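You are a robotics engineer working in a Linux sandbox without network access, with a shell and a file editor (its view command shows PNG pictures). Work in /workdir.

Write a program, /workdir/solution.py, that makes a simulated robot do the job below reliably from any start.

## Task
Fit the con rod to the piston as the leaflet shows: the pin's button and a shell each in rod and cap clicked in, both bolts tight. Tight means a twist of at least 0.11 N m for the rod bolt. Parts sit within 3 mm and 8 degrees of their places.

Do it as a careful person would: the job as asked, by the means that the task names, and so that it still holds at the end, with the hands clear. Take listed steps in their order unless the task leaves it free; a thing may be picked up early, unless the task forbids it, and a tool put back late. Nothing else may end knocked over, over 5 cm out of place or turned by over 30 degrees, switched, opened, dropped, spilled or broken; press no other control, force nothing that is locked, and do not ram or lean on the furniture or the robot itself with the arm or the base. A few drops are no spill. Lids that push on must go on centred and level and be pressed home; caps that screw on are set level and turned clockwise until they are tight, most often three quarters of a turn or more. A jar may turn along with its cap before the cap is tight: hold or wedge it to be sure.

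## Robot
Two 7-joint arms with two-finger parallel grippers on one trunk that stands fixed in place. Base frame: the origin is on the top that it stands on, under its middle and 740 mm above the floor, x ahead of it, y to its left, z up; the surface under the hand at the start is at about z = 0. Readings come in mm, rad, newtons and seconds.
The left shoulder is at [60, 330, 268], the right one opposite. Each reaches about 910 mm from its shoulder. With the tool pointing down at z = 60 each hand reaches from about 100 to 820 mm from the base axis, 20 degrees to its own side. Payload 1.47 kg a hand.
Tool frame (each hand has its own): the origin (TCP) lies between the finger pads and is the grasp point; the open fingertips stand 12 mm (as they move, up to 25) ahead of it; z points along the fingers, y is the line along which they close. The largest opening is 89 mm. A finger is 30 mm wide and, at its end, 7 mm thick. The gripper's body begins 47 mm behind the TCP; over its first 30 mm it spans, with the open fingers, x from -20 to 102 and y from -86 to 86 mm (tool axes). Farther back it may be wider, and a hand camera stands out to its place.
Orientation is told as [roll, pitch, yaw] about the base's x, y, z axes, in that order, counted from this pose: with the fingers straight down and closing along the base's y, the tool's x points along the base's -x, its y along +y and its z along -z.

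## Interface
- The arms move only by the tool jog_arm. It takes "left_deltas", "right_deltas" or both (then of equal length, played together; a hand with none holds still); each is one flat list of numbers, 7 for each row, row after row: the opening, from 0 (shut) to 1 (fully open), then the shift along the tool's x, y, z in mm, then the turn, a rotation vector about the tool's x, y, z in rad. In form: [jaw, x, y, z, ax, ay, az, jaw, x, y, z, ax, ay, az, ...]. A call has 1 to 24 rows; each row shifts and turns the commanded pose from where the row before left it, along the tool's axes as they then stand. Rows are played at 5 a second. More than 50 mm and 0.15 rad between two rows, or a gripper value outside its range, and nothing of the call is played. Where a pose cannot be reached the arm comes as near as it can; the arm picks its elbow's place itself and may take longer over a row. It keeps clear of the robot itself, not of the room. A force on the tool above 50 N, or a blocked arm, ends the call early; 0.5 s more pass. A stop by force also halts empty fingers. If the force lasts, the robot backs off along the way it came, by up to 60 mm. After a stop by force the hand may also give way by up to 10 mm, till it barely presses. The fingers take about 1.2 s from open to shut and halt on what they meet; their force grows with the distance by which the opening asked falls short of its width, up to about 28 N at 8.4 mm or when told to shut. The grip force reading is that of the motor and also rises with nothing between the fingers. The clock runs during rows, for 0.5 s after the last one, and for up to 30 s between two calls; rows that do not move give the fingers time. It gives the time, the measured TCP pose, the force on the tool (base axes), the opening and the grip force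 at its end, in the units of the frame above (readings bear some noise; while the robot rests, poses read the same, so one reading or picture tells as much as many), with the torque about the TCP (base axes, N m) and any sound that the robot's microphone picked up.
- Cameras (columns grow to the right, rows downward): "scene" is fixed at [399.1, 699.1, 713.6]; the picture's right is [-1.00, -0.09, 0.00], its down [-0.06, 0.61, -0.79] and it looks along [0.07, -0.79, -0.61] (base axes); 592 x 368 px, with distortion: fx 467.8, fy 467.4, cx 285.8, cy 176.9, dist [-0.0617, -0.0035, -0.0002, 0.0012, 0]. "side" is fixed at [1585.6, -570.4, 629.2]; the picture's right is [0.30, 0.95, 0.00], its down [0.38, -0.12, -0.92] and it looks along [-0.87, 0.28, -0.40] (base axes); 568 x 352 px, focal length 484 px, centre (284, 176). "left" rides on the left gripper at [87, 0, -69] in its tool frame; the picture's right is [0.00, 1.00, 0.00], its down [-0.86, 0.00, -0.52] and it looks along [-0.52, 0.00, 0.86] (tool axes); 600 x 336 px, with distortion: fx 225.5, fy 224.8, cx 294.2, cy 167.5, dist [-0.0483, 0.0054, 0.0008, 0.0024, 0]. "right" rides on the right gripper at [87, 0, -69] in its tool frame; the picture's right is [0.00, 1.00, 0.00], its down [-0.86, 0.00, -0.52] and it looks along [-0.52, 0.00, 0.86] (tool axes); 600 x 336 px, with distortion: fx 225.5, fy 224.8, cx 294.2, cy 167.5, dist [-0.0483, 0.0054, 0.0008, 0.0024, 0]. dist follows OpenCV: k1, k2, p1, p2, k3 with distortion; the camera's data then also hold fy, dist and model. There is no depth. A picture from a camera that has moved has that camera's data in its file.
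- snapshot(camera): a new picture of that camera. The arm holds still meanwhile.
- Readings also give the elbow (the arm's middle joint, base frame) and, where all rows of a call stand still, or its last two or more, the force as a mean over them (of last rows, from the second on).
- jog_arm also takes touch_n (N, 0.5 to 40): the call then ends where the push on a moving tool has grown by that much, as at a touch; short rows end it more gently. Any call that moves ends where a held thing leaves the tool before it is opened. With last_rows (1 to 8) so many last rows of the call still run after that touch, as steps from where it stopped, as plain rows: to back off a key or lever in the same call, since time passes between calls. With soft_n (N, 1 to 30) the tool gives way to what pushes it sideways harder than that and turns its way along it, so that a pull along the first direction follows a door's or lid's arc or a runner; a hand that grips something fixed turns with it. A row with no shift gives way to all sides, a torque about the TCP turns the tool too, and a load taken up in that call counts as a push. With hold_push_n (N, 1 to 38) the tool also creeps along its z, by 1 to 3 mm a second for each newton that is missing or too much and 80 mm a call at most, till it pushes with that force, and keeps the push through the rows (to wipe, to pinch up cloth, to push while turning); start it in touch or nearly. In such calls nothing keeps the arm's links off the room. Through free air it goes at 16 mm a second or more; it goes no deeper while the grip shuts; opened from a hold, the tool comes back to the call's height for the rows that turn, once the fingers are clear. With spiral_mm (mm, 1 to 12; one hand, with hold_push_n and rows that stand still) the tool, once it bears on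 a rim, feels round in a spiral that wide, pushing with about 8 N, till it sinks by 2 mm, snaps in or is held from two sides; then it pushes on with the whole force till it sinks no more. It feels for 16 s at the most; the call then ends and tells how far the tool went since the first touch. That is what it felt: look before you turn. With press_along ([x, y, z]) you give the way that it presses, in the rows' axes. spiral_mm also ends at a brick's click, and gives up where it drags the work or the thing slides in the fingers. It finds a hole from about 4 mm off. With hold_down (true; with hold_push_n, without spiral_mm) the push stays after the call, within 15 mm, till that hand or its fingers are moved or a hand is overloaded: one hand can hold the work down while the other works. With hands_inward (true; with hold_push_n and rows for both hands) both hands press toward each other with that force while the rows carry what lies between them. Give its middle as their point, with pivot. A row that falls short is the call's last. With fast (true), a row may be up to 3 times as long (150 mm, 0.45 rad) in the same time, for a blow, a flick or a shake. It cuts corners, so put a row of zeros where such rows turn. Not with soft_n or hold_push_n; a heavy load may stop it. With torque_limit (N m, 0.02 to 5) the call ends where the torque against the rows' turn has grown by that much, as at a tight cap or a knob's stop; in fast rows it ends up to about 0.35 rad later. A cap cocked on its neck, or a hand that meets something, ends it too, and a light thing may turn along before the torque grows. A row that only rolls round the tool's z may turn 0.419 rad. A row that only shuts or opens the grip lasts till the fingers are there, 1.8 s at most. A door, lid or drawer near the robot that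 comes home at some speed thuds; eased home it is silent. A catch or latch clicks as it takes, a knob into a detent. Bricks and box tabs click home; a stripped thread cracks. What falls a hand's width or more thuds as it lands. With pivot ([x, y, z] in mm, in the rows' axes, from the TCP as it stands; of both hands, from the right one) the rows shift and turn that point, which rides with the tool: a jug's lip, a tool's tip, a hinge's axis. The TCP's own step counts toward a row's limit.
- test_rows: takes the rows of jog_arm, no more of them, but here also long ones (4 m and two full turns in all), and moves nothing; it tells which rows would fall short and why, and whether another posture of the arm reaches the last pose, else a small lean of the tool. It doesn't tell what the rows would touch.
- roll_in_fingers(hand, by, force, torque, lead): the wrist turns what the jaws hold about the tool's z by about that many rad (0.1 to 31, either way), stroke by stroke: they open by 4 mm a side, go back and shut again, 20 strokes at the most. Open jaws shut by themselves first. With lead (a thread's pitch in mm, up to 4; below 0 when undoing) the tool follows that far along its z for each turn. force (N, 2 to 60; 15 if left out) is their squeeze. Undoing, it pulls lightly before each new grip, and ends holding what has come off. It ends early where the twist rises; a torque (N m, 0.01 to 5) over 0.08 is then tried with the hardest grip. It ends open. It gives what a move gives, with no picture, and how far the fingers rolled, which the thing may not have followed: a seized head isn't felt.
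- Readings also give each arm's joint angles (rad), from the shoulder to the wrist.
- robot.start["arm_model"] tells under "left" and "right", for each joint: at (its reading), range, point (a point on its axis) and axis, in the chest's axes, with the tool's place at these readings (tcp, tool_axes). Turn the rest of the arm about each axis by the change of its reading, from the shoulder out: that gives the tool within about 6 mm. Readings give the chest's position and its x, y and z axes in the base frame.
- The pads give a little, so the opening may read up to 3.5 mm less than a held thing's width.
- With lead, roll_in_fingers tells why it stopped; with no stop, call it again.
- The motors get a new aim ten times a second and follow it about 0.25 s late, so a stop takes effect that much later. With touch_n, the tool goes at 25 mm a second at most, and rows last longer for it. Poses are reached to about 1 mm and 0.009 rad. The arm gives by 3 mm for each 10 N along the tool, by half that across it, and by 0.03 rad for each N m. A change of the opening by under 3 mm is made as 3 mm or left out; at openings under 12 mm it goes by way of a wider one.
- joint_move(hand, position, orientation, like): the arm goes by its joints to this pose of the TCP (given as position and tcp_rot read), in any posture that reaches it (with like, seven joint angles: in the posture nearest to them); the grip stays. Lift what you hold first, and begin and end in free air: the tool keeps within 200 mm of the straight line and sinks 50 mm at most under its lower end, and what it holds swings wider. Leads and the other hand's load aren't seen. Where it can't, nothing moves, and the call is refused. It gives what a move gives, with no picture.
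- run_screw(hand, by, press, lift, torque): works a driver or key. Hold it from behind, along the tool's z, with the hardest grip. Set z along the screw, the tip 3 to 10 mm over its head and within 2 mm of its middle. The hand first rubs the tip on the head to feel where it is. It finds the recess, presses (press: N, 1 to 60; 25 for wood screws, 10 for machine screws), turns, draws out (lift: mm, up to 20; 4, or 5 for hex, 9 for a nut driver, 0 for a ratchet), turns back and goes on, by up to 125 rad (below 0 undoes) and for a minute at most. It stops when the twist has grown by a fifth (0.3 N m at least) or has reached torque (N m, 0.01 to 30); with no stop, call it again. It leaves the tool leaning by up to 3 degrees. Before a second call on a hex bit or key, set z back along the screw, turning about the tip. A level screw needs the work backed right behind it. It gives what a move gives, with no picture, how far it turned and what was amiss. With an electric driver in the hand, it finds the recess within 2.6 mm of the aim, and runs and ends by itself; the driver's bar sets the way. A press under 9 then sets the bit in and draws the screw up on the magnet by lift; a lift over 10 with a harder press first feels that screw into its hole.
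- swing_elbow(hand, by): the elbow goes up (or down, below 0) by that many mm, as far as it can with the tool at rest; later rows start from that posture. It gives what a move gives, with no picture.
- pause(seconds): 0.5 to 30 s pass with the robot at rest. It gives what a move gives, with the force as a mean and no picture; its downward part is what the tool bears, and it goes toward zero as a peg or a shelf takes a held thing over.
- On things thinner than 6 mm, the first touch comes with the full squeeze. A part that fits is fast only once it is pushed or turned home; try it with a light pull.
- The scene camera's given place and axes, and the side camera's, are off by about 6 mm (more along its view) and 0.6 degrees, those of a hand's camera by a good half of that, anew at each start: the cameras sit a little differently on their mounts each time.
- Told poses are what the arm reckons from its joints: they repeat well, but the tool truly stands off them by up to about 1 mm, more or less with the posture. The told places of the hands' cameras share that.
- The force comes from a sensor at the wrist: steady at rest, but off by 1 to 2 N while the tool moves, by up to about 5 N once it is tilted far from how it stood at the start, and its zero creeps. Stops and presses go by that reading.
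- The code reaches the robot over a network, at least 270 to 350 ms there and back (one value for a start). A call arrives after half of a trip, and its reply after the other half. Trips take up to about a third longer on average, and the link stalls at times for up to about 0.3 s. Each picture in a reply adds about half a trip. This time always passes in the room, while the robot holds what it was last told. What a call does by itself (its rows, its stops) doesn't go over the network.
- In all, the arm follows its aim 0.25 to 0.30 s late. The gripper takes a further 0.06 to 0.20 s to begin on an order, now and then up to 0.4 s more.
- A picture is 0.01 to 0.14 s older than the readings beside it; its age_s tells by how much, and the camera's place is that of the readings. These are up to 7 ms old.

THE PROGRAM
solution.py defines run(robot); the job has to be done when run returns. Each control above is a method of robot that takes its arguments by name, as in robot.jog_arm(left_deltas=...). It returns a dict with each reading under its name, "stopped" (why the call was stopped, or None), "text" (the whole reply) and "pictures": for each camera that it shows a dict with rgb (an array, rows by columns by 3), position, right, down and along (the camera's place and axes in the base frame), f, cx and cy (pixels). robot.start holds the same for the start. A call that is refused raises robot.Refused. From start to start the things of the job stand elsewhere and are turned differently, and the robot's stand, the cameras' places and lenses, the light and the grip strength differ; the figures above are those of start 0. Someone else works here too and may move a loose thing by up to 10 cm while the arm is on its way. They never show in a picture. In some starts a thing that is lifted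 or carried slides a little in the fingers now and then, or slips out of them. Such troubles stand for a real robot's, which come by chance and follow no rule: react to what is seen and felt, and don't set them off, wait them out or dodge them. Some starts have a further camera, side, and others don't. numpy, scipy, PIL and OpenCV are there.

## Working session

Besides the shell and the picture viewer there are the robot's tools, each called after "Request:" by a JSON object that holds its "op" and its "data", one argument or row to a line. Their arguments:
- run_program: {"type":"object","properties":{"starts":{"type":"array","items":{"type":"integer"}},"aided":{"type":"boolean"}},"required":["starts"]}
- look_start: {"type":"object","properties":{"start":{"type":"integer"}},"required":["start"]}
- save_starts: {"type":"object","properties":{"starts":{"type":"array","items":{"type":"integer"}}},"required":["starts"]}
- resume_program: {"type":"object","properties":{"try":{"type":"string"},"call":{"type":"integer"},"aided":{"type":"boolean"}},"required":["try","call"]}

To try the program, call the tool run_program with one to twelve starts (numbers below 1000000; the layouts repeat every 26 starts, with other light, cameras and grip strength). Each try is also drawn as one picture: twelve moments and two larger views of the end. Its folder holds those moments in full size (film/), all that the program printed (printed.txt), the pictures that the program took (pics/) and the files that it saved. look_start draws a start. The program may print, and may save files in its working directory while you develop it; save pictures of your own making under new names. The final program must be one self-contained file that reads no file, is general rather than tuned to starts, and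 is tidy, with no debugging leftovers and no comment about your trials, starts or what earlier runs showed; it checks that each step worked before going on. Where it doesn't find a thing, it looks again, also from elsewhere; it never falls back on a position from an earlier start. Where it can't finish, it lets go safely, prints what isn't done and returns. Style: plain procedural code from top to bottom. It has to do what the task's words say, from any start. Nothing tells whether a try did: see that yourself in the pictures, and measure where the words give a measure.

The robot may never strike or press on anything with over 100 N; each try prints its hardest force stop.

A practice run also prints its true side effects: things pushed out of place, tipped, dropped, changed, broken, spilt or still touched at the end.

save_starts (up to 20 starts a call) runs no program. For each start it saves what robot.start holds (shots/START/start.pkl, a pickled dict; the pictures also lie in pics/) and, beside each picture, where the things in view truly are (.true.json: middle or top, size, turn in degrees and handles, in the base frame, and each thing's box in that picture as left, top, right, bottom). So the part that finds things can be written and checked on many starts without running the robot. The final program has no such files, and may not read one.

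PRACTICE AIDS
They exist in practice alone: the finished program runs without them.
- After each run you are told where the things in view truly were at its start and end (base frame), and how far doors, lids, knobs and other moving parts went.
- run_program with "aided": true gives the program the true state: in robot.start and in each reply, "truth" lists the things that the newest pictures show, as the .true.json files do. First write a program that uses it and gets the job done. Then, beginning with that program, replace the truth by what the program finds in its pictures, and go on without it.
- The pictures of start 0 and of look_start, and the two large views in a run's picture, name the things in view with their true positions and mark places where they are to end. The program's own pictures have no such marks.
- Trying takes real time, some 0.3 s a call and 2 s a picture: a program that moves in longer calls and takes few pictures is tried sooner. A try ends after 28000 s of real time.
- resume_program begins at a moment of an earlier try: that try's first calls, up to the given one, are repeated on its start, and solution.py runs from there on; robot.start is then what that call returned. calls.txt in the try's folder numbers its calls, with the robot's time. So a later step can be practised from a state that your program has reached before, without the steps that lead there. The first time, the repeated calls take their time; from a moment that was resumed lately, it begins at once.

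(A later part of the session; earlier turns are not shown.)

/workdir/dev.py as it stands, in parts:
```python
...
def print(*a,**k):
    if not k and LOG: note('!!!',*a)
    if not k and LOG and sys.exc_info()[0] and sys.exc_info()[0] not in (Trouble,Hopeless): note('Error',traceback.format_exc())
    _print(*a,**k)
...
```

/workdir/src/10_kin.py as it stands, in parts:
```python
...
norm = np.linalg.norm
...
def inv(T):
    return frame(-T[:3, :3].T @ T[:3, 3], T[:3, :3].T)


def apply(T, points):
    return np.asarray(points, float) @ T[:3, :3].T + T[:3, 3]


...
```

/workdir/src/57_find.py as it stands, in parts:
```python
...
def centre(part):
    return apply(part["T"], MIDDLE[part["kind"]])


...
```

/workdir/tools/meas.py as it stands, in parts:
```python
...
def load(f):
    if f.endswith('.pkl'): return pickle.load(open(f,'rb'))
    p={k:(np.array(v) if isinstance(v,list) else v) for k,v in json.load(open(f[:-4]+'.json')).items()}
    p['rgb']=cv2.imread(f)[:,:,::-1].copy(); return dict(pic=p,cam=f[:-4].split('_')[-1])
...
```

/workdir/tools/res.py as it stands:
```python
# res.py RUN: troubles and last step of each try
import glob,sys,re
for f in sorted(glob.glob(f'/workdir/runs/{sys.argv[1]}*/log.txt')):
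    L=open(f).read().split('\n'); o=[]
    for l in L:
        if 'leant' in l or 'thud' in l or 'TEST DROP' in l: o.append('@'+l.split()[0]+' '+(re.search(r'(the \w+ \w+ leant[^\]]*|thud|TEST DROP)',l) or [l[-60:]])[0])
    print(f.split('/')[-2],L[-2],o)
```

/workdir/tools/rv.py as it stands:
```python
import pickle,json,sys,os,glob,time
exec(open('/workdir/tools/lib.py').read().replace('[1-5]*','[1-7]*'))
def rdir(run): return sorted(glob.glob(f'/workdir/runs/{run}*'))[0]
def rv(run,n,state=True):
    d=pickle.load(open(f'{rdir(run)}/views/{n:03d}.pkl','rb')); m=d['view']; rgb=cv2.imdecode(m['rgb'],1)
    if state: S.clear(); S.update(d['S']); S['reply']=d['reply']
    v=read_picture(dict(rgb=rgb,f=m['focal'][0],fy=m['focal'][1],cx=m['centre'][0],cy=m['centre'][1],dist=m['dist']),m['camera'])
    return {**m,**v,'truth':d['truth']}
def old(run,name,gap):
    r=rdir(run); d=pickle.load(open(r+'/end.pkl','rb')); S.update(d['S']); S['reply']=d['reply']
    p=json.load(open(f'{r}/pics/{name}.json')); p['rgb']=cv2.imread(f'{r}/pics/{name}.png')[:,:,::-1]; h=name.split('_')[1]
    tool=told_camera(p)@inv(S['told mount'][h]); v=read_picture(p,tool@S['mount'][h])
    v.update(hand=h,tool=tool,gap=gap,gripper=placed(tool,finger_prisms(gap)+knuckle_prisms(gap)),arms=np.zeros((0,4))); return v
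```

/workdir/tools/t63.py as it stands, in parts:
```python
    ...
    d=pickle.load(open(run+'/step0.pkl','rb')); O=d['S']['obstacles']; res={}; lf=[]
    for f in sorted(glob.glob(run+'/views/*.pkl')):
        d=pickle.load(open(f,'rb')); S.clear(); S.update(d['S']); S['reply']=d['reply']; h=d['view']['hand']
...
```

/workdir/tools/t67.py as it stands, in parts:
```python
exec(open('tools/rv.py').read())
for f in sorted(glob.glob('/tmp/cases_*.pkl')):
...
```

Request:
{"op": "run_program", "data": {
  "starts": [0,3,4,6,8,9,10,12],
  "aided": true
}}

```text
start 0: the program ran to its end; ended at 1958 s after 968 calls; force stops 0; side effects: none; picture: runs/040_start0/film.png
truly, at the start (base frame, mm): con rod middle [558.0, -296.0, 12.0], turned 38.0 degrees; gudgeon pin middle [312.0, 0.0, 26.0], turned 135.0 degrees; rod cap middle [756.0, -351.0, 17.0], turned 142.0 degrees; ring dowel middle [226.0, -247.0, 8.0], turned 140.0 degrees; ring dowel middle [98.0, 160.0, 8.0], turned 62.0 degrees; pin button middle [392.0, -16.0, 10.0], turned -61.0 degrees; copper bearing shell middle [462.0, -362.0, 13.0], turned 91.0 degrees; bright bearing shell middle [493.0, -473.0, 13.0], turned 122.0 degrees; rod bolt middle [286.0, -64.0, 6.0], turned -26.0 degrees; rod bolt middle [485.0, -121.0, 6.0], turned 53.0 degrees; leaflet middle [357.0, -551.0, 133.0], turned 137.0 degrees; slipper piston middle [382.0, -184.0, 45.0], turned 135.0 degrees
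truly, at the end (base frame, mm): con rod middle [382.0, -184.0, 115.0], turned -45.0 degrees; gudgeon pin middle [381.0, -184.0, 53.0], turned 135.0 degrees; rod cap middle [756.0, -351.0, 17.0], turned 142.0 degrees; ring dowel middle [358.0, -160.0, 196.0], turned -125.0 degrees; ring dowel middle [406.0, -209.0, 196.0], turned -160.0 degrees; pin button middle [404.0, -161.0, 54.0], turned -45.0 degrees; copper bearing shell middle [300.0, -237.0, 12.0], turned -3.0 degrees; bright bearing shell middle [381.0, -184.0, 181.0], turned -45.0 degrees; rod bolt middle [286.0, -64.0, 6.0], turned -26.0 degrees; rod bolt middle [485.0, -121.0, 6.0], turned 53.0 degrees; leaflet middle [357.0, -551.0, 133.0], turned 137.0 degrees
the rod in the piston: the rod has left the fingers; trying again
the pin: the pin has left the fingers; trying again
the first dowel: the dowel has left the fingers; trying again
the second dowel: the part is not where it was; trying again
the second dowel: the part is not where it was; trying again
the second dowel: the part is not where it was; trying again
the second dowel: the dowel has left the fingers; trying again
the shell in the rod: the copper shell has left the fingers; trying again
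the shell in the rod: the part is not where it was; trying again
the shell in the rod: the part is not where it was; trying again
the shell in the cap: the bright shell lay where no hand could take it; trying again
a view is left out: the right arm found no way
the shell in the cap: the bright shell lay where no hand could take it; trying again
the shell in the cap: the bright shell lay where no hand could take it; trying again
the shell in the cap: the right arm found no way; trying again
the shell in the cap: the part is not where it was; trying again
the shell in the cap: the bright shell lay where no hand could take it; trying again
the shell in the cap: the bright shell lay where no hand could take it; trying again
the shell in the cap: the bright shell lay where no hand could take it; trying again
the shell in the cap: the bright shell lay where no hand could take it; trying again
the shell in the cap: the bright shell lay where no hand could take it; trying again
the shell in the cap: the bright shell lay where no hand could take it; trying again
the shell in the cap: the bright shell lay where no hand could take it; trying again
Stopped: it failed too often. Not done: the shell in the cap, the cap on the rod, the first bolt, the second bolt, tightening the first bolt, tightening the second bolt

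start 3: the program ran to its end; ended at 849 s after 446 calls; force stops 0; side effects: pr pin on the floor; picture: runs/040_start3/film.png
truly, at the start (base frame, mm): con rod middle [664.0, -318.0, 12.0], turned 19.0 degrees; gudgeon pin middle [382.0, -71.0, 26.0], turned 135.0 degrees; rod cap middle [592.0, -595.0, 17.0], turned -9.0 degrees; ring dowel middle [222.0, -289.0, 8.0], turned 118.0 degrees; ring dowel middle [175.0, 82.0, 8.0], turned -13.0 degrees; pin button middle [348.0, -138.0, 10.0], turned -27.0 degrees; copper bearing shell middle [456.0, -435.0, 13.0], turned -21.0 degrees; bright bearing shell middle [692.0, -664.0, 13.0], turned -67.0 degrees; rod bolt middle [349.0, -7.0, 6.0], turned -13.0 degrees; rod bolt middle [344.0, -297.0, 7.0], turned 59.0 degrees; leaflet middle [410.0, -677.0, 133.0], turned 125.0 degrees; slipper piston middle [453.0, -255.0, 45.0], turned 135.0 degrees
truly, at the end (base frame, mm): con rod middle [453.0, -254.0, 115.0], turned -45.0 degrees; gudgeon pin middle [1147.0, -412.0, -728.0], turned 46.0 degrees; rod cap middle [592.0, -595.0, 17.0], turned -9.0 degrees; ring dowel middle [222.0, -289.0, 8.0], turned 118.0 degrees; ring dowel middle [175.0, 82.0, 8.0], turned -13.0 degrees; pin button middle [348.0, -138.0, 10.0], turned -27.0 degrees; copper bearing shell middle [456.0, -435.0, 13.0], turned -21.0 degrees; bright bearing shell middle [692.0, -664.0, 13.0], turned -67.0 degrees; rod bolt middle [349.0, -7.0, 6.0], turned -13.0 degrees; rod bolt middle [344.0, -297.0, 7.0], turned 59.0 degrees; leaflet middle [410.0, -677.0, 133.0], turned 125.0 degrees
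the rod in the piston: the rod has left the fingers; trying again
the rod in the piston: the rod has left the fingers; trying again
the pin: the pin has left the fingers; trying again
the pin: the pin is not where it was; trying again
the pin: the pin lay where no hand could take it; trying again
the pin: the pin lay where no hand could take it; trying again
the pin: the pin lay where no hand could take it; trying again
the pin: the part is not where it was; trying again
the pin: the part is not where it was; trying again
the pin: the pin lay where no hand could take it; trying again
the pin: the part is not where it was; trying again
the pin: the pin is not where it was; trying again
the pin: the pin lay where no hand could take it; trying again
the pin: the pin lay where no hand could take it; trying again
Stopped: it failed too often. Not done: the pin, the pin's button, setting the piston as it stood, the first dowel, the second dowel, the shell in the rod, the shell in the cap, the cap on the rod, the first bolt, the second bolt, tightening the first bolt, tightening the second bolt

start 4: the program ran to its end; ended at 1979 s after 924 calls; force stops 0; side effects: none; picture: runs/040_start4/film.png
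truly, at the start (base frame, mm): con rod middle [627.0, -265.0, 12.0], turned 58.0 degrees; gudgeon pin middle [312.0, 0.0, 26.0], turned 135.0 degrees; rod cap middle [466.0, -349.0, 17.0], turned -53.0 degrees; ring dowel middle [268.0, 85.0, 8.0], turned -30.0 degrees; pin button middle [167.0, 96.0, 10.0], turned 153.0 degrees; copper bearing shell middle [787.0, -306.0, 13.0], turned 143.0 degrees; bright bearing shell middle [534.0, -111.0, 13.0], turned -131.0 degrees; rod bolt middle [79.0, 185.0, 6.0], turned -131.0 degrees; rod bolt middle [228.0, -169.0, 6.0], turned -42.0 degrees; slipper piston middle [382.0, -184.0, 45.0], turned 135.0 degrees; leaflet middle [349.0, -596.0, 133.0], turned 154.0 degrees
truly, at the end (base frame, mm): con rod middle [382.0, -183.0, 115.0], turned -45.0 degrees; gudgeon pin middle [382.0, -184.0, 53.0], turned 134.0 degrees; rod cap middle [382.0, -183.0, 211.0], turned -45.0 degrees; pin button middle [405.0, -161.0, 54.0], turned 134.0 degrees; copper bearing shell middle [382.0, -183.0, 181.0], turned 138.0 degrees; bright bearing shell middle [382.0, -183.0, 207.0], turned -45.0 degrees; rod bolt middle [406.0, -207.0, 211.0], turned 66.0 degrees; rod bolt middle [357.0, -159.0, 211.0], turned 163.0 degrees; leaflet middle [349.0, -596.0, 133.0], turned 154.0 degrees
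the rod in the piston: the rod has left the fingers; trying again
a view is left out: the right arm was stopped on its way (stopped (right hand): the held thing left the tool; the commanded pose is now the measured one)
the rod in the piston: the rod lay where no hand could take it; trying again
the rod in the piston: the rod lay where no hand could take it; trying again
the rod in the piston: the rod lay where no hand could take it; trying again
the rod in the piston: the rod lay where no hand could take it; trying again
the rod in the piston: the rod lay where no hand could take it; trying again
the rod in the piston: the rod lay where no hand could take it; trying again
the rod in the piston: the rod lay where no hand could take it; trying again
the rod in the piston: the rod lay where no hand could take it; trying again
the rod in the piston: the rod lay where no hand could take it; trying again
the pin: the part is not where it was; trying again
the pin: the pin has left the fingers; trying again
the pin's button: the button has left the fingers; trying again
the shell in the cap: the bright shell has left the fingers; trying again
the cap on the rod: the lined cap has left the fingers; trying again
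the first bolt: the bolt has left the fingers; trying again
the second bolt: the bolt lay where no hand could take it; trying again
the second bolt: the bolt has left the fingers; trying again
The rod is fitted to the piston.

start 6: the program ran to its end; ended at 238 s after 97 calls; force stops 7, the hardest at 67 N; side effects: none; picture: runs/040_start6/film.png
truly, at the start (base frame, mm): con rod middle [644.0, -412.0, 12.0], turned 56.0 degrees; gudgeon pin middle [382.0, -71.0, 26.0], turned 135.0 degrees; rod cap middle [507.0, -602.0, 17.0], turned -39.0 degrees; ring dowel middle [310.0, -107.0, 8.0], turned 98.0 degrees; ring dowel middle [497.0, -136.0, 8.0], turned 121.0 degrees; pin button middle [376.0, -394.0, 10.0], turned 162.0 degrees; copper bearing shell middle [599.0, -558.0, 13.0], turned 94.0 degrees; bright bearing shell middle [637.0, -204.0, 13.0], turned -39.0 degrees; rod bolt middle [562.0, -160.0, 6.0], turned -3.0 degrees; rod bolt middle [278.0, -72.0, 6.0], turned 141.0 degrees; leaflet middle [314.0, -641.0, 133.0], turned 136.0 degrees; slipper piston middle [453.0, -255.0, 45.0], turned 135.0 degrees
truly, at the end (base frame, mm): con rod middle [444.0, -252.0, 112.0], turned 175.0 degrees; gudgeon pin middle [382.0, -71.0, 26.0], turned 135.0 degrees; rod cap middle [507.0, -602.0, 17.0], turned -39.0 degrees; ring dowel middle [310.0, -107.0, 8.0], turned 98.0 degrees; ring dowel middle [497.0, -136.0, 8.0], turned 121.0 degrees; pin button middle [376.0, -394.0, 10.0], turned 162.0 degrees; copper bearing shell middle [599.0, -558.0, 13.0], turned 94.0 degrees; bright bearing shell middle [637.0, -204.0, 13.0], turned -39.0 degrees; rod bolt middle [562.0, -160.0, 6.0], turned -3.0 degrees; rod bolt middle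 [278.0, -72.0, 6.0], turned 141.0 degrees; leaflet middle [314.0, -641.0, 133.0], turned 136.0 degrees
the rod in the piston: the right hand did not arrive (stopped in row 2 (right hand): the force on the tool changed by as much as was asked); trying again
the rod in the piston: the right arm found no way; trying again
the rod in the piston: the right arm found no way; trying again
the rod in the piston: the right arm found no way; trying again
the rod in the piston: the right arm was stopped on its way (stopped (right hand): the force on the tool passed its limit at 53 N (the readings are from after the stop); the commanded pose is now the measured one); trying again
the rod in the piston: the right arm was stopped on its way (stopped (right hand): the force on the tool passed its limit at 50 N (the readings are from after the stop); the commanded pose is now the measured one); trying again
the rod in the piston: the right arm was stopped on its way (stopped (right hand): the force on the tool passed its limit at 67 N (the readings are from after the stop); the commanded pose is now the measured one); trying again
the rod in the piston: the right arm was stopped on its way (stopped (right hand): the force on the tool passed its limit at 53 N (the readings are from after the stop); the commanded pose is now the measured one); trying again
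the rod in the piston: the right arm was stopped on its way (stopped (right hand): the force on the tool passed its limit at 50 N (the readings are from after the stop); the commanded pose is now the measured one); trying again
the rod in the piston: the right arm was stopped on its way (stopped (right hand): the force on the tool passed its limit at 50 N (the readings are from after the stop); the commanded pose is now the measured one); trying again
the rod in the piston: the right arm was stopped on its way (stopped (right hand): the force on the tool passed its limit at 50 N (the readings are from after the stop); the commanded pose is now the measured one); trying again
the rod in the piston: the rod has left the fingers; trying again
Stopped: it failed too often. Not done: the rod in the piston, getting at the piston's bore, the pin, the pin's button, setting the piston as it stood, the first dowel, the second dowel, the shell in the rod, the shell in the cap, the cap on the rod, the first bolt, the second bolt, tightening the first bolt, tightening the second bolt

start 8: the program ran to its end; ended at 859 s after 489 calls; force stops 0; side effects: none; picture: runs/040_start8/film.png
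truly, at the start (base frame, mm): con rod middle [625.0, -278.0, 12.0], turned 75.0 degrees; gudgeon pin middle [312.0, 0.0, 26.0], turned 135.0 degrees; rod cap middle [533.0, -128.0, 17.0], turned -148.0 degrees; ring dowel middle [220.0, 27.0, 8.0], turned 87.0 degrees; ring dowel middle [214.0, -203.0, 8.0], turned 64.0 degrees; pin button middle [367.0, -37.0, 10.0], turned 159.0 degrees; copper bearing shell middle [544.0, -530.0, 13.0], turned 41.0 degrees; bright bearing shell middle [559.0, -379.0, 13.0], turned 9.0 degrees; rod bolt middle [462.0, -30.0, 6.0], turned -54.0 degrees; leaflet middle [357.0, -619.0, 133.0], turned 132.0 degrees; slipper piston middle [382.0, -184.0, 45.0], turned 135.0 degrees
truly, at the end (base frame, mm): con rod middle [381.0, -184.0, 115.0], turned 135.0 degrees; gudgeon pin middle [381.0, -184.0, 53.0], turned 135.0 degrees; rod cap middle [533.0, -128.0, 17.0], turned -148.0 degrees; ring dowel middle [331.0, -18.0, 6.0], turned 53.0 degrees; ring dowel middle [405.0, -208.0, 196.0], turned -153.0 degrees; pin button middle [404.0, -161.0, 54.0], turned 135.0 degrees; copper bearing shell middle [544.0, -530.0, 13.0], turned 41.0 degrees; bright bearing shell middle [559.0, -379.0, 13.0], turned 9.0 degrees; rod bolt middle [462.0, -30.0, 6.0], turned -54.0 degrees; rod bolt middle [28.0, -102.0, 7.0], turned -4.0 degrees; leaflet middle [357.0, -619.0, 133.0], turned 132.0 degrees
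the rod in the piston: the rod has left the fingers; trying again
the pin's button: the button has left the fingers; trying again
the pin's button: the fingers did not get hold of the button; trying again
the first dowel: the dowel has left the fingers; trying again
the first dowel: the fingers did not get hold of the dowel; trying again
the second dowel: the dowel lay where no hand could take it; trying again
the second dowel: the dowel lay where no hand could take it; trying again
the second dowel: the right arm found no way; trying again
the second dowel: the right arm found no way; trying again
the second dowel: the right arm found no way; trying again
the second dowel: the right arm found no way; trying again
the second dowel: the right arm found no way; trying again
the second dowel: the right arm found no way; trying again
the second dowel: the right arm found no way; trying again
the second dowel: the right arm found no way; trying again
the second dowel: the right arm found no way; trying again
the second dowel: the right arm found no way; trying again
Stopped: it failed too often. Not done: the second dowel, the shell in the rod, the shell in the cap, the cap on the rod, the first bolt, the second bolt, tightening the first bolt, tightening the second bolt

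start 9: the program ran to its end; ended at 474 s after 253 calls; force stops 0; side effects: pr pin on the floor; picture: runs/040_start9/film.png
truly, at the start (base frame, mm): con rod middle [672.0, -319.0, 12.0], turned 29.0 degrees; gudgeon pin middle [382.0, -71.0, 26.0], turned 135.0 degrees; rod cap middle [383.0, -429.0, 17.0], turned 104.0 degrees; ring dowel middle [363.0, -163.0, 8.0], turned 103.0 degrees; ring dowel middle [295.0, -55.0, 8.0], turned 149.0 degrees; pin button middle [172.0, -125.0, 10.0], turned -10.0 degrees; copper bearing shell middle [754.0, -432.0, 13.0], turned -180.0 degrees; bright bearing shell middle [516.0, -388.0, 13.0], turned 73.0 degrees; rod bolt middle [451.0, -35.0, 6.0], turned 43.0 degrees; rod bolt middle [320.0, -302.0, 6.0], turned -124.0 degrees; leaflet middle [352.0, -691.0, 133.0], turned 136.0 degrees; slipper piston middle [453.0, -255.0, 45.0], turned 135.0 degrees
truly, at the end (base frame, mm): con rod middle [453.0, -254.0, 115.0], turned 135.0 degrees; gudgeon pin middle [630.0, 46.0, -728.0], turned 131.0 degrees; rod cap middle [383.0, -429.0, 17.0], turned 104.0 degrees; ring dowel middle [363.0, -163.0, 8.0], turned 103.0 degrees; ring dowel middle [295.0, -55.0, 8.0], turned 149.0 degrees; pin button middle [172.0, -125.0, 10.0], turned -10.0 degrees; copper bearing shell middle [754.0, -432.0, 13.0], turned -180.0 degrees; bright bearing shell middle [517.0, -386.0, 12.0], turned 86.0 degrees; rod bolt middle [451.0, -35.0, 6.0], turned 43.0 degrees; rod bolt middle [320.0, -302.0, 6.0], turned -124.0 degrees; leaflet middle [352.0, -691.0, 133.0], turned 136.0 degrees
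the rod in the piston: the rod has left the fingers; trying again
the rod in the piston: the rod lay where no hand could take it; trying again
the pin: the pin has left the fingers; trying again
Stopped: the pin is nowhere to be seen. Not done: the pin, the pin's button, setting the piston as it stood, the first dowel, the second dowel, the shell in the rod, the shell in the cap, the cap on the rod, the first bolt, the second bolt, tightening the first bolt, tightening the second bolt

start 10: the program ran to its end; ended at 1932 s after 877 calls; force stops 0; side effects: none; picture: runs/040_start10/film.png
truly, at the start (base frame, mm): con rod middle [588.0, -272.0, 12.0], turned 69.0 degrees; gudgeon pin middle [312.0, 0.0, 26.0], turned 135.0 degrees; rod cap middle [442.0, -406.0, 17.0], turned -119.0 degrees; ring dowel middle [108.0, 139.0, 8.0], turned 130.0 degrees; ring dowel middle [181.0, -323.0, 8.0], turned 47.0 degrees; pin button middle [427.0, 33.0, 10.0], turned 113.0 degrees; copper bearing shell middle [301.0, -297.0, 13.0], turned -151.0 degrees; bright bearing shell middle [515.0, -458.0, 13.0], turned -71.0 degrees; rod bolt middle [228.0, 89.0, 6.0], turned 86.0 degrees; rod bolt middle [455.0, -102.0, 6.0], turned 19.0 degrees; leaflet middle [283.0, -608.0, 133.0], turned 142.0 degrees; slipper piston middle [382.0, -184.0, 45.0], turned 135.0 degrees
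truly, at the end (base frame, mm): con rod middle [381.0, -184.0, 115.0], turned -46.0 degrees; gudgeon pin middle [382.0, -184.0, 53.0], turned 135.0 degrees; rod cap middle [381.0, -184.0, 211.0], turned -45.0 degrees; pin button middle [405.0, -161.0, 54.0], turned 135.0 degrees; copper bearing shell middle [381.0, -184.0, 181.0], turned 134.0 degrees; bright bearing shell middle [381.0, -184.0, 207.0], turned -45.0 degrees; rod bolt middle [358.0, -159.0, 211.0], turned 25.0 degrees; rod bolt middle [405.0, -208.0, 211.0], turned -160.0 degrees; leaflet middle [283.0, -608.0, 133.0], turned 142.0 degrees
the rod in the piston: the rod has left the fingers; trying again
the pin's button: the button has left the fingers; trying again
the pin's button: the part is not where it was; trying again
the pin's button: the button has left the fingers; trying again
the pin's button: the button lay where no hand could take it; trying again
the first dowel: the dowel has left the fingers; trying again
the second dowel: the dowel has left the fingers; trying again
the shell in the cap: the bright shell lay where no hand could take it; trying again
the shell in the cap: the bright shell has left the fingers; trying again
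the cap on the rod: the lined cap has left the fingers; trying again
the first bolt: the bolt has left the fingers; trying again
the first bolt: the bolt has left the fingers; trying again
the second bolt: the bolt lay where no hand could take it; trying again
the second bolt: the bolt has left the fingers; trying again
The rod is fitted to the piston.

start 12: the program ran to its end; ended at 1684 s after 716 calls; force stops 0; side effects: none; picture: runs/040_start12/film.png
truly, at the start (base frame, mm): con rod middle [673.0, -265.0, 12.0], turned 42.0 degrees; gudgeon pin middle [382.0, -71.0, 26.0], turned 135.0 degrees; rod cap middle [738.0, -453.0, 17.0], turned 67.0 degrees; ring dowel middle [428.0, -115.0, 8.0], turned 132.0 degrees; ring dowel middle [374.0, 39.0, 8.0], turned -174.0 degrees; pin button middle [167.0, 45.0, 10.0], turned 126.0 degrees; copper bearing shell middle [565.0, -618.0, 13.0], turned 154.0 degrees; bright bearing shell middle [469.0, -442.0, 13.0], turned -161.0 degrees; rod bolt middle [274.0, -243.0, 6.0], turned 140.0 degrees; rod bolt middle [558.0, -72.0, 6.0], turned 64.0 degrees; leaflet middle [333.0, -659.0, 133.0], turned 142.0 degrees; slipper piston middle [453.0, -255.0, 45.0], turned 135.0 degrees
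truly, at the end (base frame, mm): con rod middle [452.0, -254.0, 115.0], turned 134.0 degrees; gudgeon pin middle [452.0, -254.0, 53.0], turned 135.0 degrees; rod cap middle [452.0, -254.0, 211.0], turned 134.0 degrees; ring dowel middle [476.0, -279.0, 196.0], turned 33.0 degrees; ring dowel middle [429.0, -230.0, 196.0], turned -152.0 degrees; pin button middle [476.0, -231.0, 54.0], turned -45.0 degrees; copper bearing shell middle [452.0, -254.0, 181.0], turned 135.0 degrees; bright bearing shell middle [452.0, -254.0, 207.0], turned -46.0 degrees; rod bolt middle [476.0, -279.0, 211.0], turned 64.0 degrees; rod bolt middle [429.0, -230.0, 211.0], turned 137.0 degrees; leaflet middle [333.0, -659.0, 133.0], turned 142.0 degrees
the rod in the piston: the rod has left the fingers; trying again
the pin's button: the button has left the fingers; trying again
the first dowel: the dowel has left the fingers; trying again
the second dowel: the dowel has left the fingers; trying again
the second dowel: the part is not where it was; trying again
the second dowel: the part is not where it was; trying again
the shell in the rod: the copper shell has left the fingers; trying again
the cap on the rod: the lined cap has left the fingers; trying again
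the first bolt: the bolt has left the fingers; trying again
the first bolt: the bolt has left the fingers; trying again
The rod is fitted to the piston.
```

```bash
cd /workdir; python3 tools/res.py 040 | cut -c1-260; awk '/^===== 0/{on=1} on' runs/040_start6/log.txt | grep -v -E "snapshot|# review" | sed -E 's/; the commanded pose.*//; s/ +/ /g' | cut -c1-150 | sed -n '10,48p'
```

```text
040_start0 ===== end 1116s ['@58 TEST DROP', '@120 TEST DROP', '@214 TEST DROP', '@389 TEST DROP', '@448 TEST DROP', '@489 thud']
040_start10 ===== end 1212s ['@59 TEST DROP', '@161 TEST DROP', '@296 TEST DROP', '@446 TEST DROP', '@492 TEST DROP', '@527 TEST DROP', '@582 TEST DROP', '@673 TEST DROP', '@769 TEST DROP']
040_start12 ===== end 1048s ['@57 TEST DROP', '@156 TEST DROP', '@246 TEST DROP', '@299 TEST DROP', '@363 TEST DROP', '@418 TEST DROP', '@444 TEST DROP', '@549 TEST DROP', '@640 TEST DROP']
040_start3 ===== end 562s ['@65 TEST DROP', '@115 thud', '@183 TEST DROP']
040_start4 ===== end 1167s ['@97 TEST DROP', '@107 thud', '@284 TEST DROP', '@333 TEST DROP', '@433 TEST DROP', '@466 TEST DROP', '@503 TEST DROP', '@530 TEST DROP', '@598 TEST DROP', '@687 TEST DROP', '@810 TEST DROP']
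040_start6 ===== end 460s ['@69 TEST DROP']
040_start8 ===== end 557s ['@61 TEST DROP', '@157 TEST DROP', '@278 TEST DROP']
040_start9 ===== end 331s ['@60 TEST DROP', '@146 TEST DROP']
54 jog_a r r: 1 [639.9 -409.3 80.0] f [0.1 0.2 -0.1] g 36.0 
55 jog_a r r: 13 touc: 5 [640.3 -409.1 29.7] f [0.1 0.0 0.2] g 36.0 
56 jog_a r r: 2 [640.3 -409.0 29.7] f [0.5 0.0 0.0] g 26.0 
57 jog_a r r: 7 [640.8 -408.9 96.9] f [0.2 -0.2 -4.1] g 26.0 
 # examine rod [ 0.2 0.1 -0. 0.1 0.2 0. ] TRUE [ 0.4 0.8 -0.5] tilt 90/90 [0.69] 
 # take rod right [5] 4.9 19s
 # fetch right 3.4 [ 0.67 0.67 -0.31] 22s
59 joint r [646.9 -318.5 191.5] f [0.4 0.0 -3.9] g 26.0 dq 0.06
60 joint r [651.3 -252.9 326.2] f [0.1 -0.4 -4.0] g 26.0 dq 0.08
61 joint r [505.2 -367.3 285.3] f [0.1 -0.1 -4.0] g 26.0 dq 0.06
62 joint r [376.7 -389.1 319.2] f [0.0 0.0 -4.1] g 26.0 dq 0.01
63 joint r [375.1 -331.4 211.1] f [0.1 0.2 -4.1] g 26.0 dq 0.01
64 jog_a r r: 5 touc: 12 [375.4 -331.4 156.2] f [0.3 0.0 -3.8] g 26.0 
 # examine rod [-0.2 0. -0.1 0. -0.1 0. ] TRUE [-0.1 0.2 -0.4] tilt 0/0 [0.6] 
 # refresh [0.55 0.54 0.12] pis: [-0.1 0.4 0.0 0.0 0.0 -0.6] [135.0 45.0] [0.59 0.59] 
66 jog_a r r: 1 [376.4 -330.3 156.5] f [0.2 0.1 -3.9] g 26.0 
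69 jog_a r r: 12 touc: 6 [439.2 -267.4 155.6] f [0.2 0.1 0.2] g 30.4 TEST DROP 
70 jog_a r r: 8 touc: 12 [439.2 -267.6 156.1] f [0.4 0.3 0.0] g 30.4 stopped in row 2 right hand: touch 
!!! the rod in the piston: the right hand did not arrive stopped in row 2 right hand: the force on the tool changed by as much as was asked; trying ag
 # fetch right 2.6 [ 0.67 0.67 -0.31] 
!!! the rod in the piston: the right arm found no way; trying again
 # fetch right 2.7 [ 0.67 0.67 -0.31] 
!!! the rod in the piston: the right arm found no way; trying again
 # fetch right 3.6 [ 0.67 0.67 -0.31] 
!!! the rod in the piston: the right arm found no way; trying again
 # fetch right 4.3 [ 0.67 0.67 -0.31] 
71 joint r [438.8 -266.9 155.7] f [-6.6 2.9 -0.1] g 30.4 dq 0.02
72 joint r [437.6 -268.9 155.7] f [-0.1 -0.2 0.2] g 30.4 stopped right hand: the force on the tool passed its limit at 53 N the readings are from afte
73 joint r [437.4 -268.1 154.6] f [-8.9 1.0 -0.1] g 30.4 dq 0.02
!!! the rod in the piston: the right arm was stopped on its way stopped right hand: the force on the tool passed its limit at 53 N the readings are fr
 # fetch right 2.9 [ 0.67 0.67 -0.31] 
74 joint r [437.0 -268.5 155.1] f [0.6 11.4 -0.2] g 30.4 dq 0.04
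75 joint r [436.2 -270.5 156.0] f [0.5 1.8 0.0] g 30.8 stopped right hand: the force on the tool passed its limit at 50 N the readings are from after 
76 joint r [436.0 -269.8 154.8] f [-1.6 7.9 -0.1] g 30.8 dq 0.02
!!! the rod in the piston: the right arm was stopped on its way stopped right hand: the force on the tool passed its limit at 50 N the readings are fr
 # fetch right 3.1 [ 0.67 0.67 -0.31] 
77 joint r [435.8 -269.8 154.8] f [-1.4 8.2 1.8] g 30.8 dq 0.03
78 joint r [435.6 -269.7 154.5] f [-0.8 2.7 -0.1] g 30.4 stopped right hand: the force on the tool passed its limit at 67 N the readings are from afte
79 joint r [435.6 -270.4 154.7] f [-1.1 6.6 1.7] g 30.8 dq 0.03
```

View /workdir/runs/040_start6/film/11_238s.png

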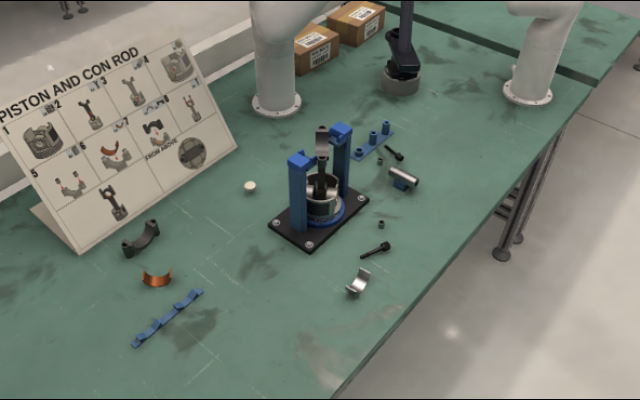

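```bash
cd /workdir; awk '/^===== 7/{on=1} /^===== 8/{on=0} on' runs/040_start0/log.txt | grep -E "#|!!!|DROP|thud" | sed -E 's/; the commanded pose.*//; s/ +/ /g; s/ pis:.*//' | cut -c1-140 | head -34; grep -n TINTS -A4 src/45_shapes.py | cut -c1-260
```

```text
 # review [bri0 29 cap0 25 cop0 26 bol0 25 bol0 25] 
 # identify copper shell 0 0.26 [ 462. -362. 13.] [-0. -0. -0.] TRUE [-0.5 0.4 0.5] tilt 0/0 [0.75 0.75 0.24 0.28] 
 # identify copper shell 0 0.29 [ 462. -362. 13.] [-0.3 -0. 0. ] TRUE [-0.2 0.4 0.5] tilt 0/0 [0.74 0.73 0.21 0.2 ] 
 # examine copper shell [-0.1 0.2 -0.1 -0. -0.1 -0.2] TRUE [ 0.2 -0.1 -0.2] tilt 0/0 [0.62] 
 # take copper shell right [0] 0.3 10s
 # fetch right 0.3 [ 0. 0.01 -1. ] 11s
448 joint r [490.7 -479.7 123.2] f [0.0 -1.1 0.0] g 0.0 TEST DROP dq 0.01
!!! the shell in the rod: the copper shell has left the fingers; trying again
 # review [cap0 25 cop0 27 bol0 25 bol0 25] 
 # review [cap0 25 cop0 27 bol0 25 bol0 25] 
 # identify copper shell 0 0.28 [ 502. -469. 13.] [ 0. -0.1 0.1] TRUE [-1.2 -0.9 4.5] tilt 20/7 [0.11 0.16 0.24 0.28] 
!!! the shell in the rod: the part is not where it was; trying again
 # review [cap0 25 cop0 26 bol0 25 bol0 25] 
 # identify copper shell 0 0.27 [ 496. -475. 12.] [-0.2 -0.1 -0.4] TRUE [4.6 5.4 6.2] tilt 20/0 [0.2 0.2 0.26 0.28] 
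!!! the shell in the rod: the part is not where it was; trying again
 # review [cop0 38 cap0 25 bol0 25 bol0 25] 
 # identify copper shell 0 0.38 [ 498. -476. 12.] [ 0. 0. -0.1] TRUE [3.1 5.8 6.3] tilt 20/3 [0.5 0.54 0.34 0.36] 
 # identify copper shell 0 0.31 [ 497. -475. 11.] [-0.5 0.6 -0.5] TRUE [3.6 5.2 6.8] tilt 20/5 [0.2 0.23 0.29 0.29] 
 # examine copper shell [-0.1 0.3 -0.1 -0.2 -0.2 -0.2] TRUE [ -6.6 -13.6 -6.1] tilt 44/6 [0.3 0.31 0.3 0.29] 
 # take copper shell right [0] 0.7 12s
 # fetch right 1.0 [-0. 0. -1.] 12s
 # examine copper shell [ 0. -0. 0. -0.1 -0. 0.2] TRUE [ -6.7 -12.8 -5.9] tilt 42/0 [0.23 0.23 0.28 0.24] 
 # refresh [ 0.25 0.03 -0.06]
489 jog_a r r: 2 [377.5 -181.4 204.4] f [0.1 -1.4 -0.1] g 38.4 [heard: thud] 
 # insert copper shell [-0. 0. 3.2] 35s
 # refresh [0.62 0.12 0.37]
 # press copper shell -0.2 44s
 # refresh [ 0.52 -0.03 0.17]
 # press copper shell 0.1 10s
 # refresh [0.18 0.14 0.29]
 # press copper shell -0.0 10s
86:TINTS = {"rod": (0, -0.3), "cap": (0, -0.4), "lined cap": (0, -0.25), "pin": (0, 0.15), "button": (0, 0.4), "dowel": (-0.12, -0.45),
87-         "copper shell": (0.38, -0.3), "bright shell": (0, 0.05), "bolt": (-0.1, -0.8)}
```

```bash
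cd /workdir; cat > tools/t68.py <<'E'
# t68.py RUN name: true places of a part over a run (fixture frame)
exec(open('tools/rv.py').read())
last=None
for f in sorted(glob.glob(rdir(sys.argv[1])+'/views/*.pkl')):
    d=pickle.load(open(f,'rb'))
    if 'F' not in d['S']: continue
    tr=[(*apply(inv(d['S']['F']),x['centre']).round().astype(int).tolist(),int(x['yaw']),x['tilt']) for x in d['truth'] or [] if sys.argv[2] in x['name']]
    if tr and (not last or len(tr)!=len(last) or np.abs(np.subtract(tr,last))[:,:3].max()>4): print(f[-7:-4],*tr,end='; '); last=tr
print()
E
for r in 3 9; do awk '/^===== 2/{on=1} on' runs/040_start$r/log.txt | grep -E -B2 "DROP" | cut -c1-90; python3 tools/t68.py 040_start$r gudgeon; done;  awk '/^===== 2/{on=1} on' runs/040_start3/log.txt | grep -E "# (iden|drag)|!!!" | sed -E 's/ +/ /g' | cut -c1-100 | head -16
```

```text
179 joint r [484.8 -97.5 113.1] f [-0.3 -0.4 -1.5] g 24.0  dq 0.00
180 joint r [551.4 -166.9 126.9] f [-0.5 0.2 -1.7] g 24.0  dq 0.00
183 joint r [530.0 -177.2 120.4] f [-0.5 -0.2 -0.1] g 0.0 TEST DROP [heard: thud thud] dq 
016 (175, -83, 26, 135, 90); 178 (178, -80, 94, 136, 90); 188 (-603, -380, -728, 46, 90); 
  # fetch right 0.1 [-0.3 -0.3 -0.91] 13s
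143 joint r [444.9 -19.2 102.4] f [-0.7 0.4 -0.8] g 24.0  dq 0.00
146 joint r [496.9 -93.5 132.1] f [-1.0 0.5 0.5] g 0.0 TEST DROP [heard: thud] dq 0.01
015 (183, -83, 26, 135, 90); 142 (180, -80, 93, 135, 90); 151 (87, -338, -728, 131, 90); 
 # identify pin 0 0.35 [381. -72. 26.] [-0.1 -0.1 -0.1] TRUE [0.9 0.5 0.5] tilt 90/90 [0.34 0.4 0.17
 # identify pin 0 0.34 [381. -71. 26.] [0.3 0.1 0.7] TRUE [ 0.6 0.4 -0.2] tilt 90/90 [0.23 0.3 0.17 
!!! the pin: the pin has left the fingers; trying again
!!! the pin: the pin is not where it was; trying again
 # drag_clear pin [ 17. -444. 12.] 
!!! the pin: the pin lay where no hand could take it; trying again
 # drag_clear pin [ 238. -674. 26.] 
!!! the pin: the pin lay where no hand could take it; trying again
 # drag_clear pin [ 140. -582. 12.] 
!!! the pin: the pin lay where no hand could take it; trying again
!!! the pin: the part is not where it was; trying again
!!! the pin: the part is not where it was; trying again
 # drag_clear pin [ 183. -547. 12.] 10s
!!! the pin: the pin lay where no hand could take it; trying again
!!! the pin: the part is not where it was; trying again
!!! the pin: the pin is not where it was; trying again
```

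```bash
cd /workdir; awk '/^===== 6/{on=1} on' runs/040_start8/log.txt | grep -v -E "snapshot" | sed -E 's/; the commanded pose.*//; s/ +/ /g; s/ f \[[^]]*\]//' | cut -c1-130 | grep -B22 -A3 -m1 "found no way"; tail -3 runs/040_start8/jm.txt; for r in 033_start18 033_start19 037_start13; do python3 tools/t68.py $r gudgeon | cut -c1-200; done;  python3 tools/t68.py 040_start4 "con rod" | cut -c1-700
```

```text
375 joint r [277.4 -377.7 265.9] g 88.8 dq 0.03
 # review [bol0 37 cap0 25 bol0 25 cop0 25 bri0 25 dow1 10] 
 # drag_clear dowel [ 321. -443. 6.] 
!!! the second dowel: the dowel lay where no hand could take it; trying again
377 joint r [304.0 -587.9 349.3] g 88.8 dq 0.03
378 joint r [401.2 -638.7 433.6] g 88.8 dq 0.01
379 joint r [464.7 -556.5 371.6] g 88.8 dq 0.04
380 joint r [352.1 -443.2 255.6] g 88.8 dq 0.01
381 joint r [352.2 -444.1 195.4] g 88.8 dq 0.00
 # review [cop0 54 bri0 51 cap0 25 bol0 25 bol0 25 dow1 10] 
383 jog_a r r: 2 [352.1 -444.1 195.1] g 0.0 
384 joint r [357.2 -398.5 191.9] g 0.0 dq 0.01
385 joint r [347.8 -359.6 166.7] g 0.0 dq 0.01
386 joint r [324.3 -330.3 129.5] g 0.0 dq 0.36
387 joint r [293.0 -320.2 93.9] g 0.0 dq 0.01
388 joint r [267.3 -332.5 75.0] g 0.0 dq 0.01
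389 joint r [262.1 -355.5 82.3] g 0.0 dq 0.03
390 joint r [281.2 -368.9 119.7] g 0.0 dq 0.06
391 joint r [309.0 -355.5 185.0] g 0.0 dq 0.09
392 joint r [247.2 -275.5 117.5] g 0.0 dq 0.02
393 joint r [219.8 -380.8 125.5] g 0.0 dq 0.05
394 joint r [168.1 -440.1 123.3] g 0.0 dq 0.05
 joint_move REFUSED it found no way there; nothing moved [ 1.76 0.91 -2.29 2.88 -2.77 -0.78 0.7 ] [ 1.92 0.94 -2.42 2.89 -2.82 -0.
 joint_move REFUSED it found no way there; nothing moved [ 1.76 0.91 -2.29 2.88 -2.77 -0.78 0.7 ] [ 1.85 0.91 -2.36 2.88 -2.81 -0.
 joint_move REFUSED it found no way there; nothing moved [ 1.76 0.91 -2.29 2.88 -2.77 -0.78 0.7 ] [ 1.82 1.02 -2.41 2.9 -2.72 -0.8
 joint_move REFUSED it found no way there; nothing moved [ 1.76 0.91 -2.29 2.88 -2.77 -0.78 0.7 ] [ 1.79 0.96 -2.35 2.89 -2.74 -0.
420 right -0.112 -0.153 0.019 1.862 -0.37 1.586 1.969 -0.11 -0.154 0.017 1.864 -0.374 1.583 1.969 71.0 71.0
421 right -0.774 -0.469 0.235 1.916 -0.02 1.736 2.317 -0.768 -0.469 0.229 1.918 -0.017 1.733 2.321 67.0 67.0
422 right -1.436 -0.785 0.451 1.97 0.33 1.887 2.666 -1.442 -0.789 0.456 1.97 0.332 1.887 2.667 62.0 62.0
019 (175, -83, 26, 135, 90); 056 (180, -81, 26, 135, 90); 103 (180, -81, 94, 135, 90); 110 (27, -293, -728, 140, 90); 
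016 (172, -92, 26, -90, 90); 063 (179, -80, 26, -90, 90); 224 (180, -80, 94, -90, 90); 234 (320, 76, 12, 160, 90); 251 (320, 76, 80, 160, 90); 268 (0, -73, 55, 90, 90); 312 (0, -19, 54, 90, 90); 343 (
018 (173, -84, 26, 135, 90); 056 (179, -81, 26, 135, 90); 096 (179, -79, 94, 135, 90); 102 (49, -243, 12, 116, 89); 113 (49, -243, 80, 114, 90); 117 (-1, -71, 54, -46, 90); 126 (1, -21, 54, -44, 90); 
025 (-221, -116, 12, 58, 90); 059 (-231, -116, 12, 58, 90); 066 (-233, -118, 62, 58, 67); 068 (-230, -117, 86, 58, 65); 071 (-213, -133, 104, 0, 65); 079 (-209, -136, 12, -1, 90); 086 (-209, -136, 81, -1, 90); 092 (-1, -90, 161, -45, 1); 102 (2, -61, 143, -45, 33); 116 (-20, -76, 18, 40, 88); 205 (-44, -88, 12, 43, 90); 223 (-42, -88, 80, 43, 90); 229 (1, -90, 160, -45, 0); 240 (1, 0, 115, -45, 0); 
```

```bash
cd /workdir; cat > tools/t69.py <<'E'
# scores of listed loose parts, real against false
exec(open('tools/rv.py').read())
NAMES={'rod':'con rod','pin':'gudgeon pin','button':'pin button','dowel':'ring dowel','copper shell':'copper bearing shell','bright shell':'bright bearing shell','cap':'rod cap','lined cap':'rod cap','bolt':'rod bolt'}
real={};false={}
for run in sorted(glob.glob('runs/03[6-9]*')+glob.glob('runs/04*')):
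    D=[pickle.load(open(f,'rb')) for f in sorted(glob.glob(run+'/views/*.pkl'))]; seen=set()
    for i,d in enumerate(D):
        for p in d['S'].get('loose',[]):
            c=centre(p); key=(p['kind'],*(c[:2]/15).round())
            if key in seen: continue
            seen.add(key)
            ts=[t['centre'] for e in D[max(i-3,0):i+2] for t in e['truth'] or [] if t['name']==NAMES[p['kind']]]
            ok=any(norm(t-c)<15 for t in ts)
            if p['kind'] in d['S']['dropped']: (real if ok else false).setdefault(p['kind'],[]).append(int(100*p['score']))
for k in NAMES: print(k,'real',sorted(real.get(k,[]))[:16],len(real.get(k,[])),'false',sorted(false.get(k,[]))[-14:],len(false.get(k,[])))
E
python3 tools/t69.py; awk '/^===== 0/{on=1} /^===== 1 /{on=0} on' runs/040_start4/log.txt | grep -E "# (iden|drag|review)|!!!|DROP|thud" | sed -E 's/ +/ /g; s/(cap|pin|bol|but|dow|cop|bri)[0-9] [0-9]+ ?//g' | cut -c1-100 | sed -n '4,32p'
```

```text
rod real [27, 30, 31, 34, 34, 36, 37, 37, 37, 37, 38, 40, 40, 42] 14 false [10] 1
pin real [19, 27, 41, 47] 4 false [10, 14, 16, 24, 25, 26, 39, 40, 42, 43] 10
button real [28, 30, 31, 32, 41, 42, 45, 45, 46, 56, 57, 58] 12 false [] 0
dowel real [15, 16, 16, 20, 23, 25, 26, 30, 30, 33, 36, 47] 12 false [10, 33] 2
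copper shell real [27, 27, 29] 3 false [] 0
bright shell real [24, 30, 30, 43, 44, 55, 56] 7 false [10, 12] 2
cap real [] 0 false [] 0
lined cap real [27, 48, 50, 52] 4 false [] 0
bolt real [26, 27, 30, 30, 37, 38, 38, 44, 50, 52, 52, 54, 56, 58, 61, 63] 16 false [] 0
 # review [rod0 33 ] 
 # identify rod 0 0.33 [ 626. -236. 12.] [-0. 0. -0.1] TRUE [ 0.1 -0.4 0.2] tilt 90/90 [0.61 0.61 0.
 # identify rod 0 0.32 [ 626. -236. 12.] [ 0.2 -0. -0.1] TRUE [-0. -0.4 0.3] tilt 90/90 [0.58 0.59 0
97 jog_a r r: 1 [393.2 -171.3 165.7] f [-1.0 -1.4 -1.0] g 29.5 TEST DROP 
107 pause r seco: 1.0 [457.5 -106.6 166.7] f [-0.5 -1.7 -0.9] g 0.0 [heard: thud] 
!!! the rod in the piston: the rod has left the fingers; trying again
!!! a view is left out: the right arm was stopped on its way stopped right hand: the held thing left
 # review [] 
 # review [] 
 # review [rod0 10 ] 
 # drag_clear rod [ 436. -127. 12.] 7s
!!! the rod in the piston: the rod lay where no hand could take it; trying again
 # review [rod0 31 ] 
 # drag_clear rod [ 450. -147. 12.] 4s
!!! the rod in the piston: the rod lay where no hand could take it; trying again
 # review [rod0 29 ] 
 # drag_clear rod [ 451. -147. 12.] 6s
!!! the rod in the piston: the rod lay where no hand could take it; trying again
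 # review [rod0 19 ] 
 # drag_clear rod [ 447. -144. 12.] 4s
!!! the rod in the piston: the rod lay where no hand could take it; trying again
 # review [rod0 13 ] 
 # drag_clear rod [ 450. -144. 12.] 6s
!!! the rod in the piston: the rod lay where no hand could take it; trying again
 # review [rod0 26 ] 
 # drag_clear rod [ 447. -144. 13.] 6s
!!! the rod in the piston: the rod lay where no hand could take it; trying again
 # review [rod0 34 ] 
 # drag_clear rod [ 448. -144. 13.] 6s
```

```bash
cd /workdir; grep -E -B1 "hold: 4" runs/040_start4/log.txt | sed -E 's/ +/ /g; s/; the commanded pose.*//; s/pres: \[[^]]*\]//' | cut -c1-170 | head -20; grep -c "# drag_clear" runs/040_start4/log.txt; grep -n "drag_clear rod" runs/040_start4/log.txt | cut -c1-60 | head -3;  awk '/^===== 0/{on=1} /^===== 1 /{on=0} on' runs/040_start4/log.txt | sed -n '/^12[0-9] /,/^14[2-9] /p' | sed -E 's/ +/ /g' | cut -c1-110 | head -24
```

```text
193 jog_a r r: 10 touc: 3 [485.9 -184.1 60.7] f [1.2 0.4 -1.4] g 0.0 stopped in row 3 right hand: touch 
194 jog_a r r: 24 hold: 4  [547.0 -219.0 27.8] f [0.7 0.3 -1.1] g 0.0 
--
778 jog_a r r: 10 touc: 3 [293.7 -118.3 44.3] f [-1.0 -0.6 1.1] g 0.0 stopped in row 7 right hand: touch 
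779 jog_a r r: 24 hold: 4  [258.8 -56.6 28.4] f [-1.1 -3.7 5.0] g 0.0 
10
147:  # drag_clear rod [ 436. -127.  12.] 7s
156:  # drag_clear rod [ 450. -147.  12.] 4s
168:  # drag_clear rod [ 451. -147.  12.] 6s
120 snapshot right
 # review [bri0 42 bol0 39 pin1 36 cap0 25 bol0 25 cop0 25 dow0 33 but0 25 rod0 10 dow0 16] 
121 jog_a r r: 2 [434.0 -14.5 195.6] f [0.2 -0.5 -1.1] g 0.0 
122 joint r [426.4 -47.5 168.0] f [0.4 -0.3 -0.9] g 0.0 dq 0.00
123 joint r [406.2 -90.6 146.3] f [-0.3 -0.1 -0.4] g 0.0 dq 0.00
124 snapshot right
 # drag_clear rod [ 436. -127. 12.] 7s
!!! the rod in the piston: the rod lay where no hand could take it; trying again
125 joint r [383.3 -3.9 266.3] f [0.2 -0.6 -0.7] g 0.0 dq 0.02
126 jog_a r r: 2 [383.4 -4.0 266.6] f [0.1 -0.6 -0.6] g 88.8 
127 snapshot right
 # review [rod0 31 bol0 37 pin0 34 cap0 25 bol0 25 bri0 25 cop0 25 but0 25 dow0 25 dow0 20] 
128 jog_a r r: 2 [383.4 -4.0 266.4] f [0.2 -0.6 -0.4] g 0.0 
129 joint r [473.2 -200.8 152.5] f [-0.3 -0.9 -0.6] g 0.0 dq 0.07
130 snapshot right
 # drag_clear rod [ 450. -147. 12.] 4s
!!! the rod in the piston: the rod lay where no hand could take it; trying again
131 joint r [420.3 -107.6 165.4] f [-1.0 -1.8 -0.3] g 0.0 dq 0.01
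132 joint r [356.0 16.6 217.7] f [-1.3 -1.5 -0.1] g 0.0 dq 0.02
133 jog_a r r: 2 [355.9 16.7 217.5] f [-1.2 -1.6 -0.1] g 88.8 
134 snapshot right
 # review [bol0 48 pin0 44 rod0 29 cap0 25 bri0 26 bol0 25 cop0 25 but0 25 dow0 25 dow0 20] 
135 jog_a r r: 2 [356.0 16.7 217.5] f [-1.4 -1.6 -0.2] g 0.0 
136 joint r [355.6 16.4 277.7] f [-1.3 -1.7 0.1] g 0.0 dq 0.00
```

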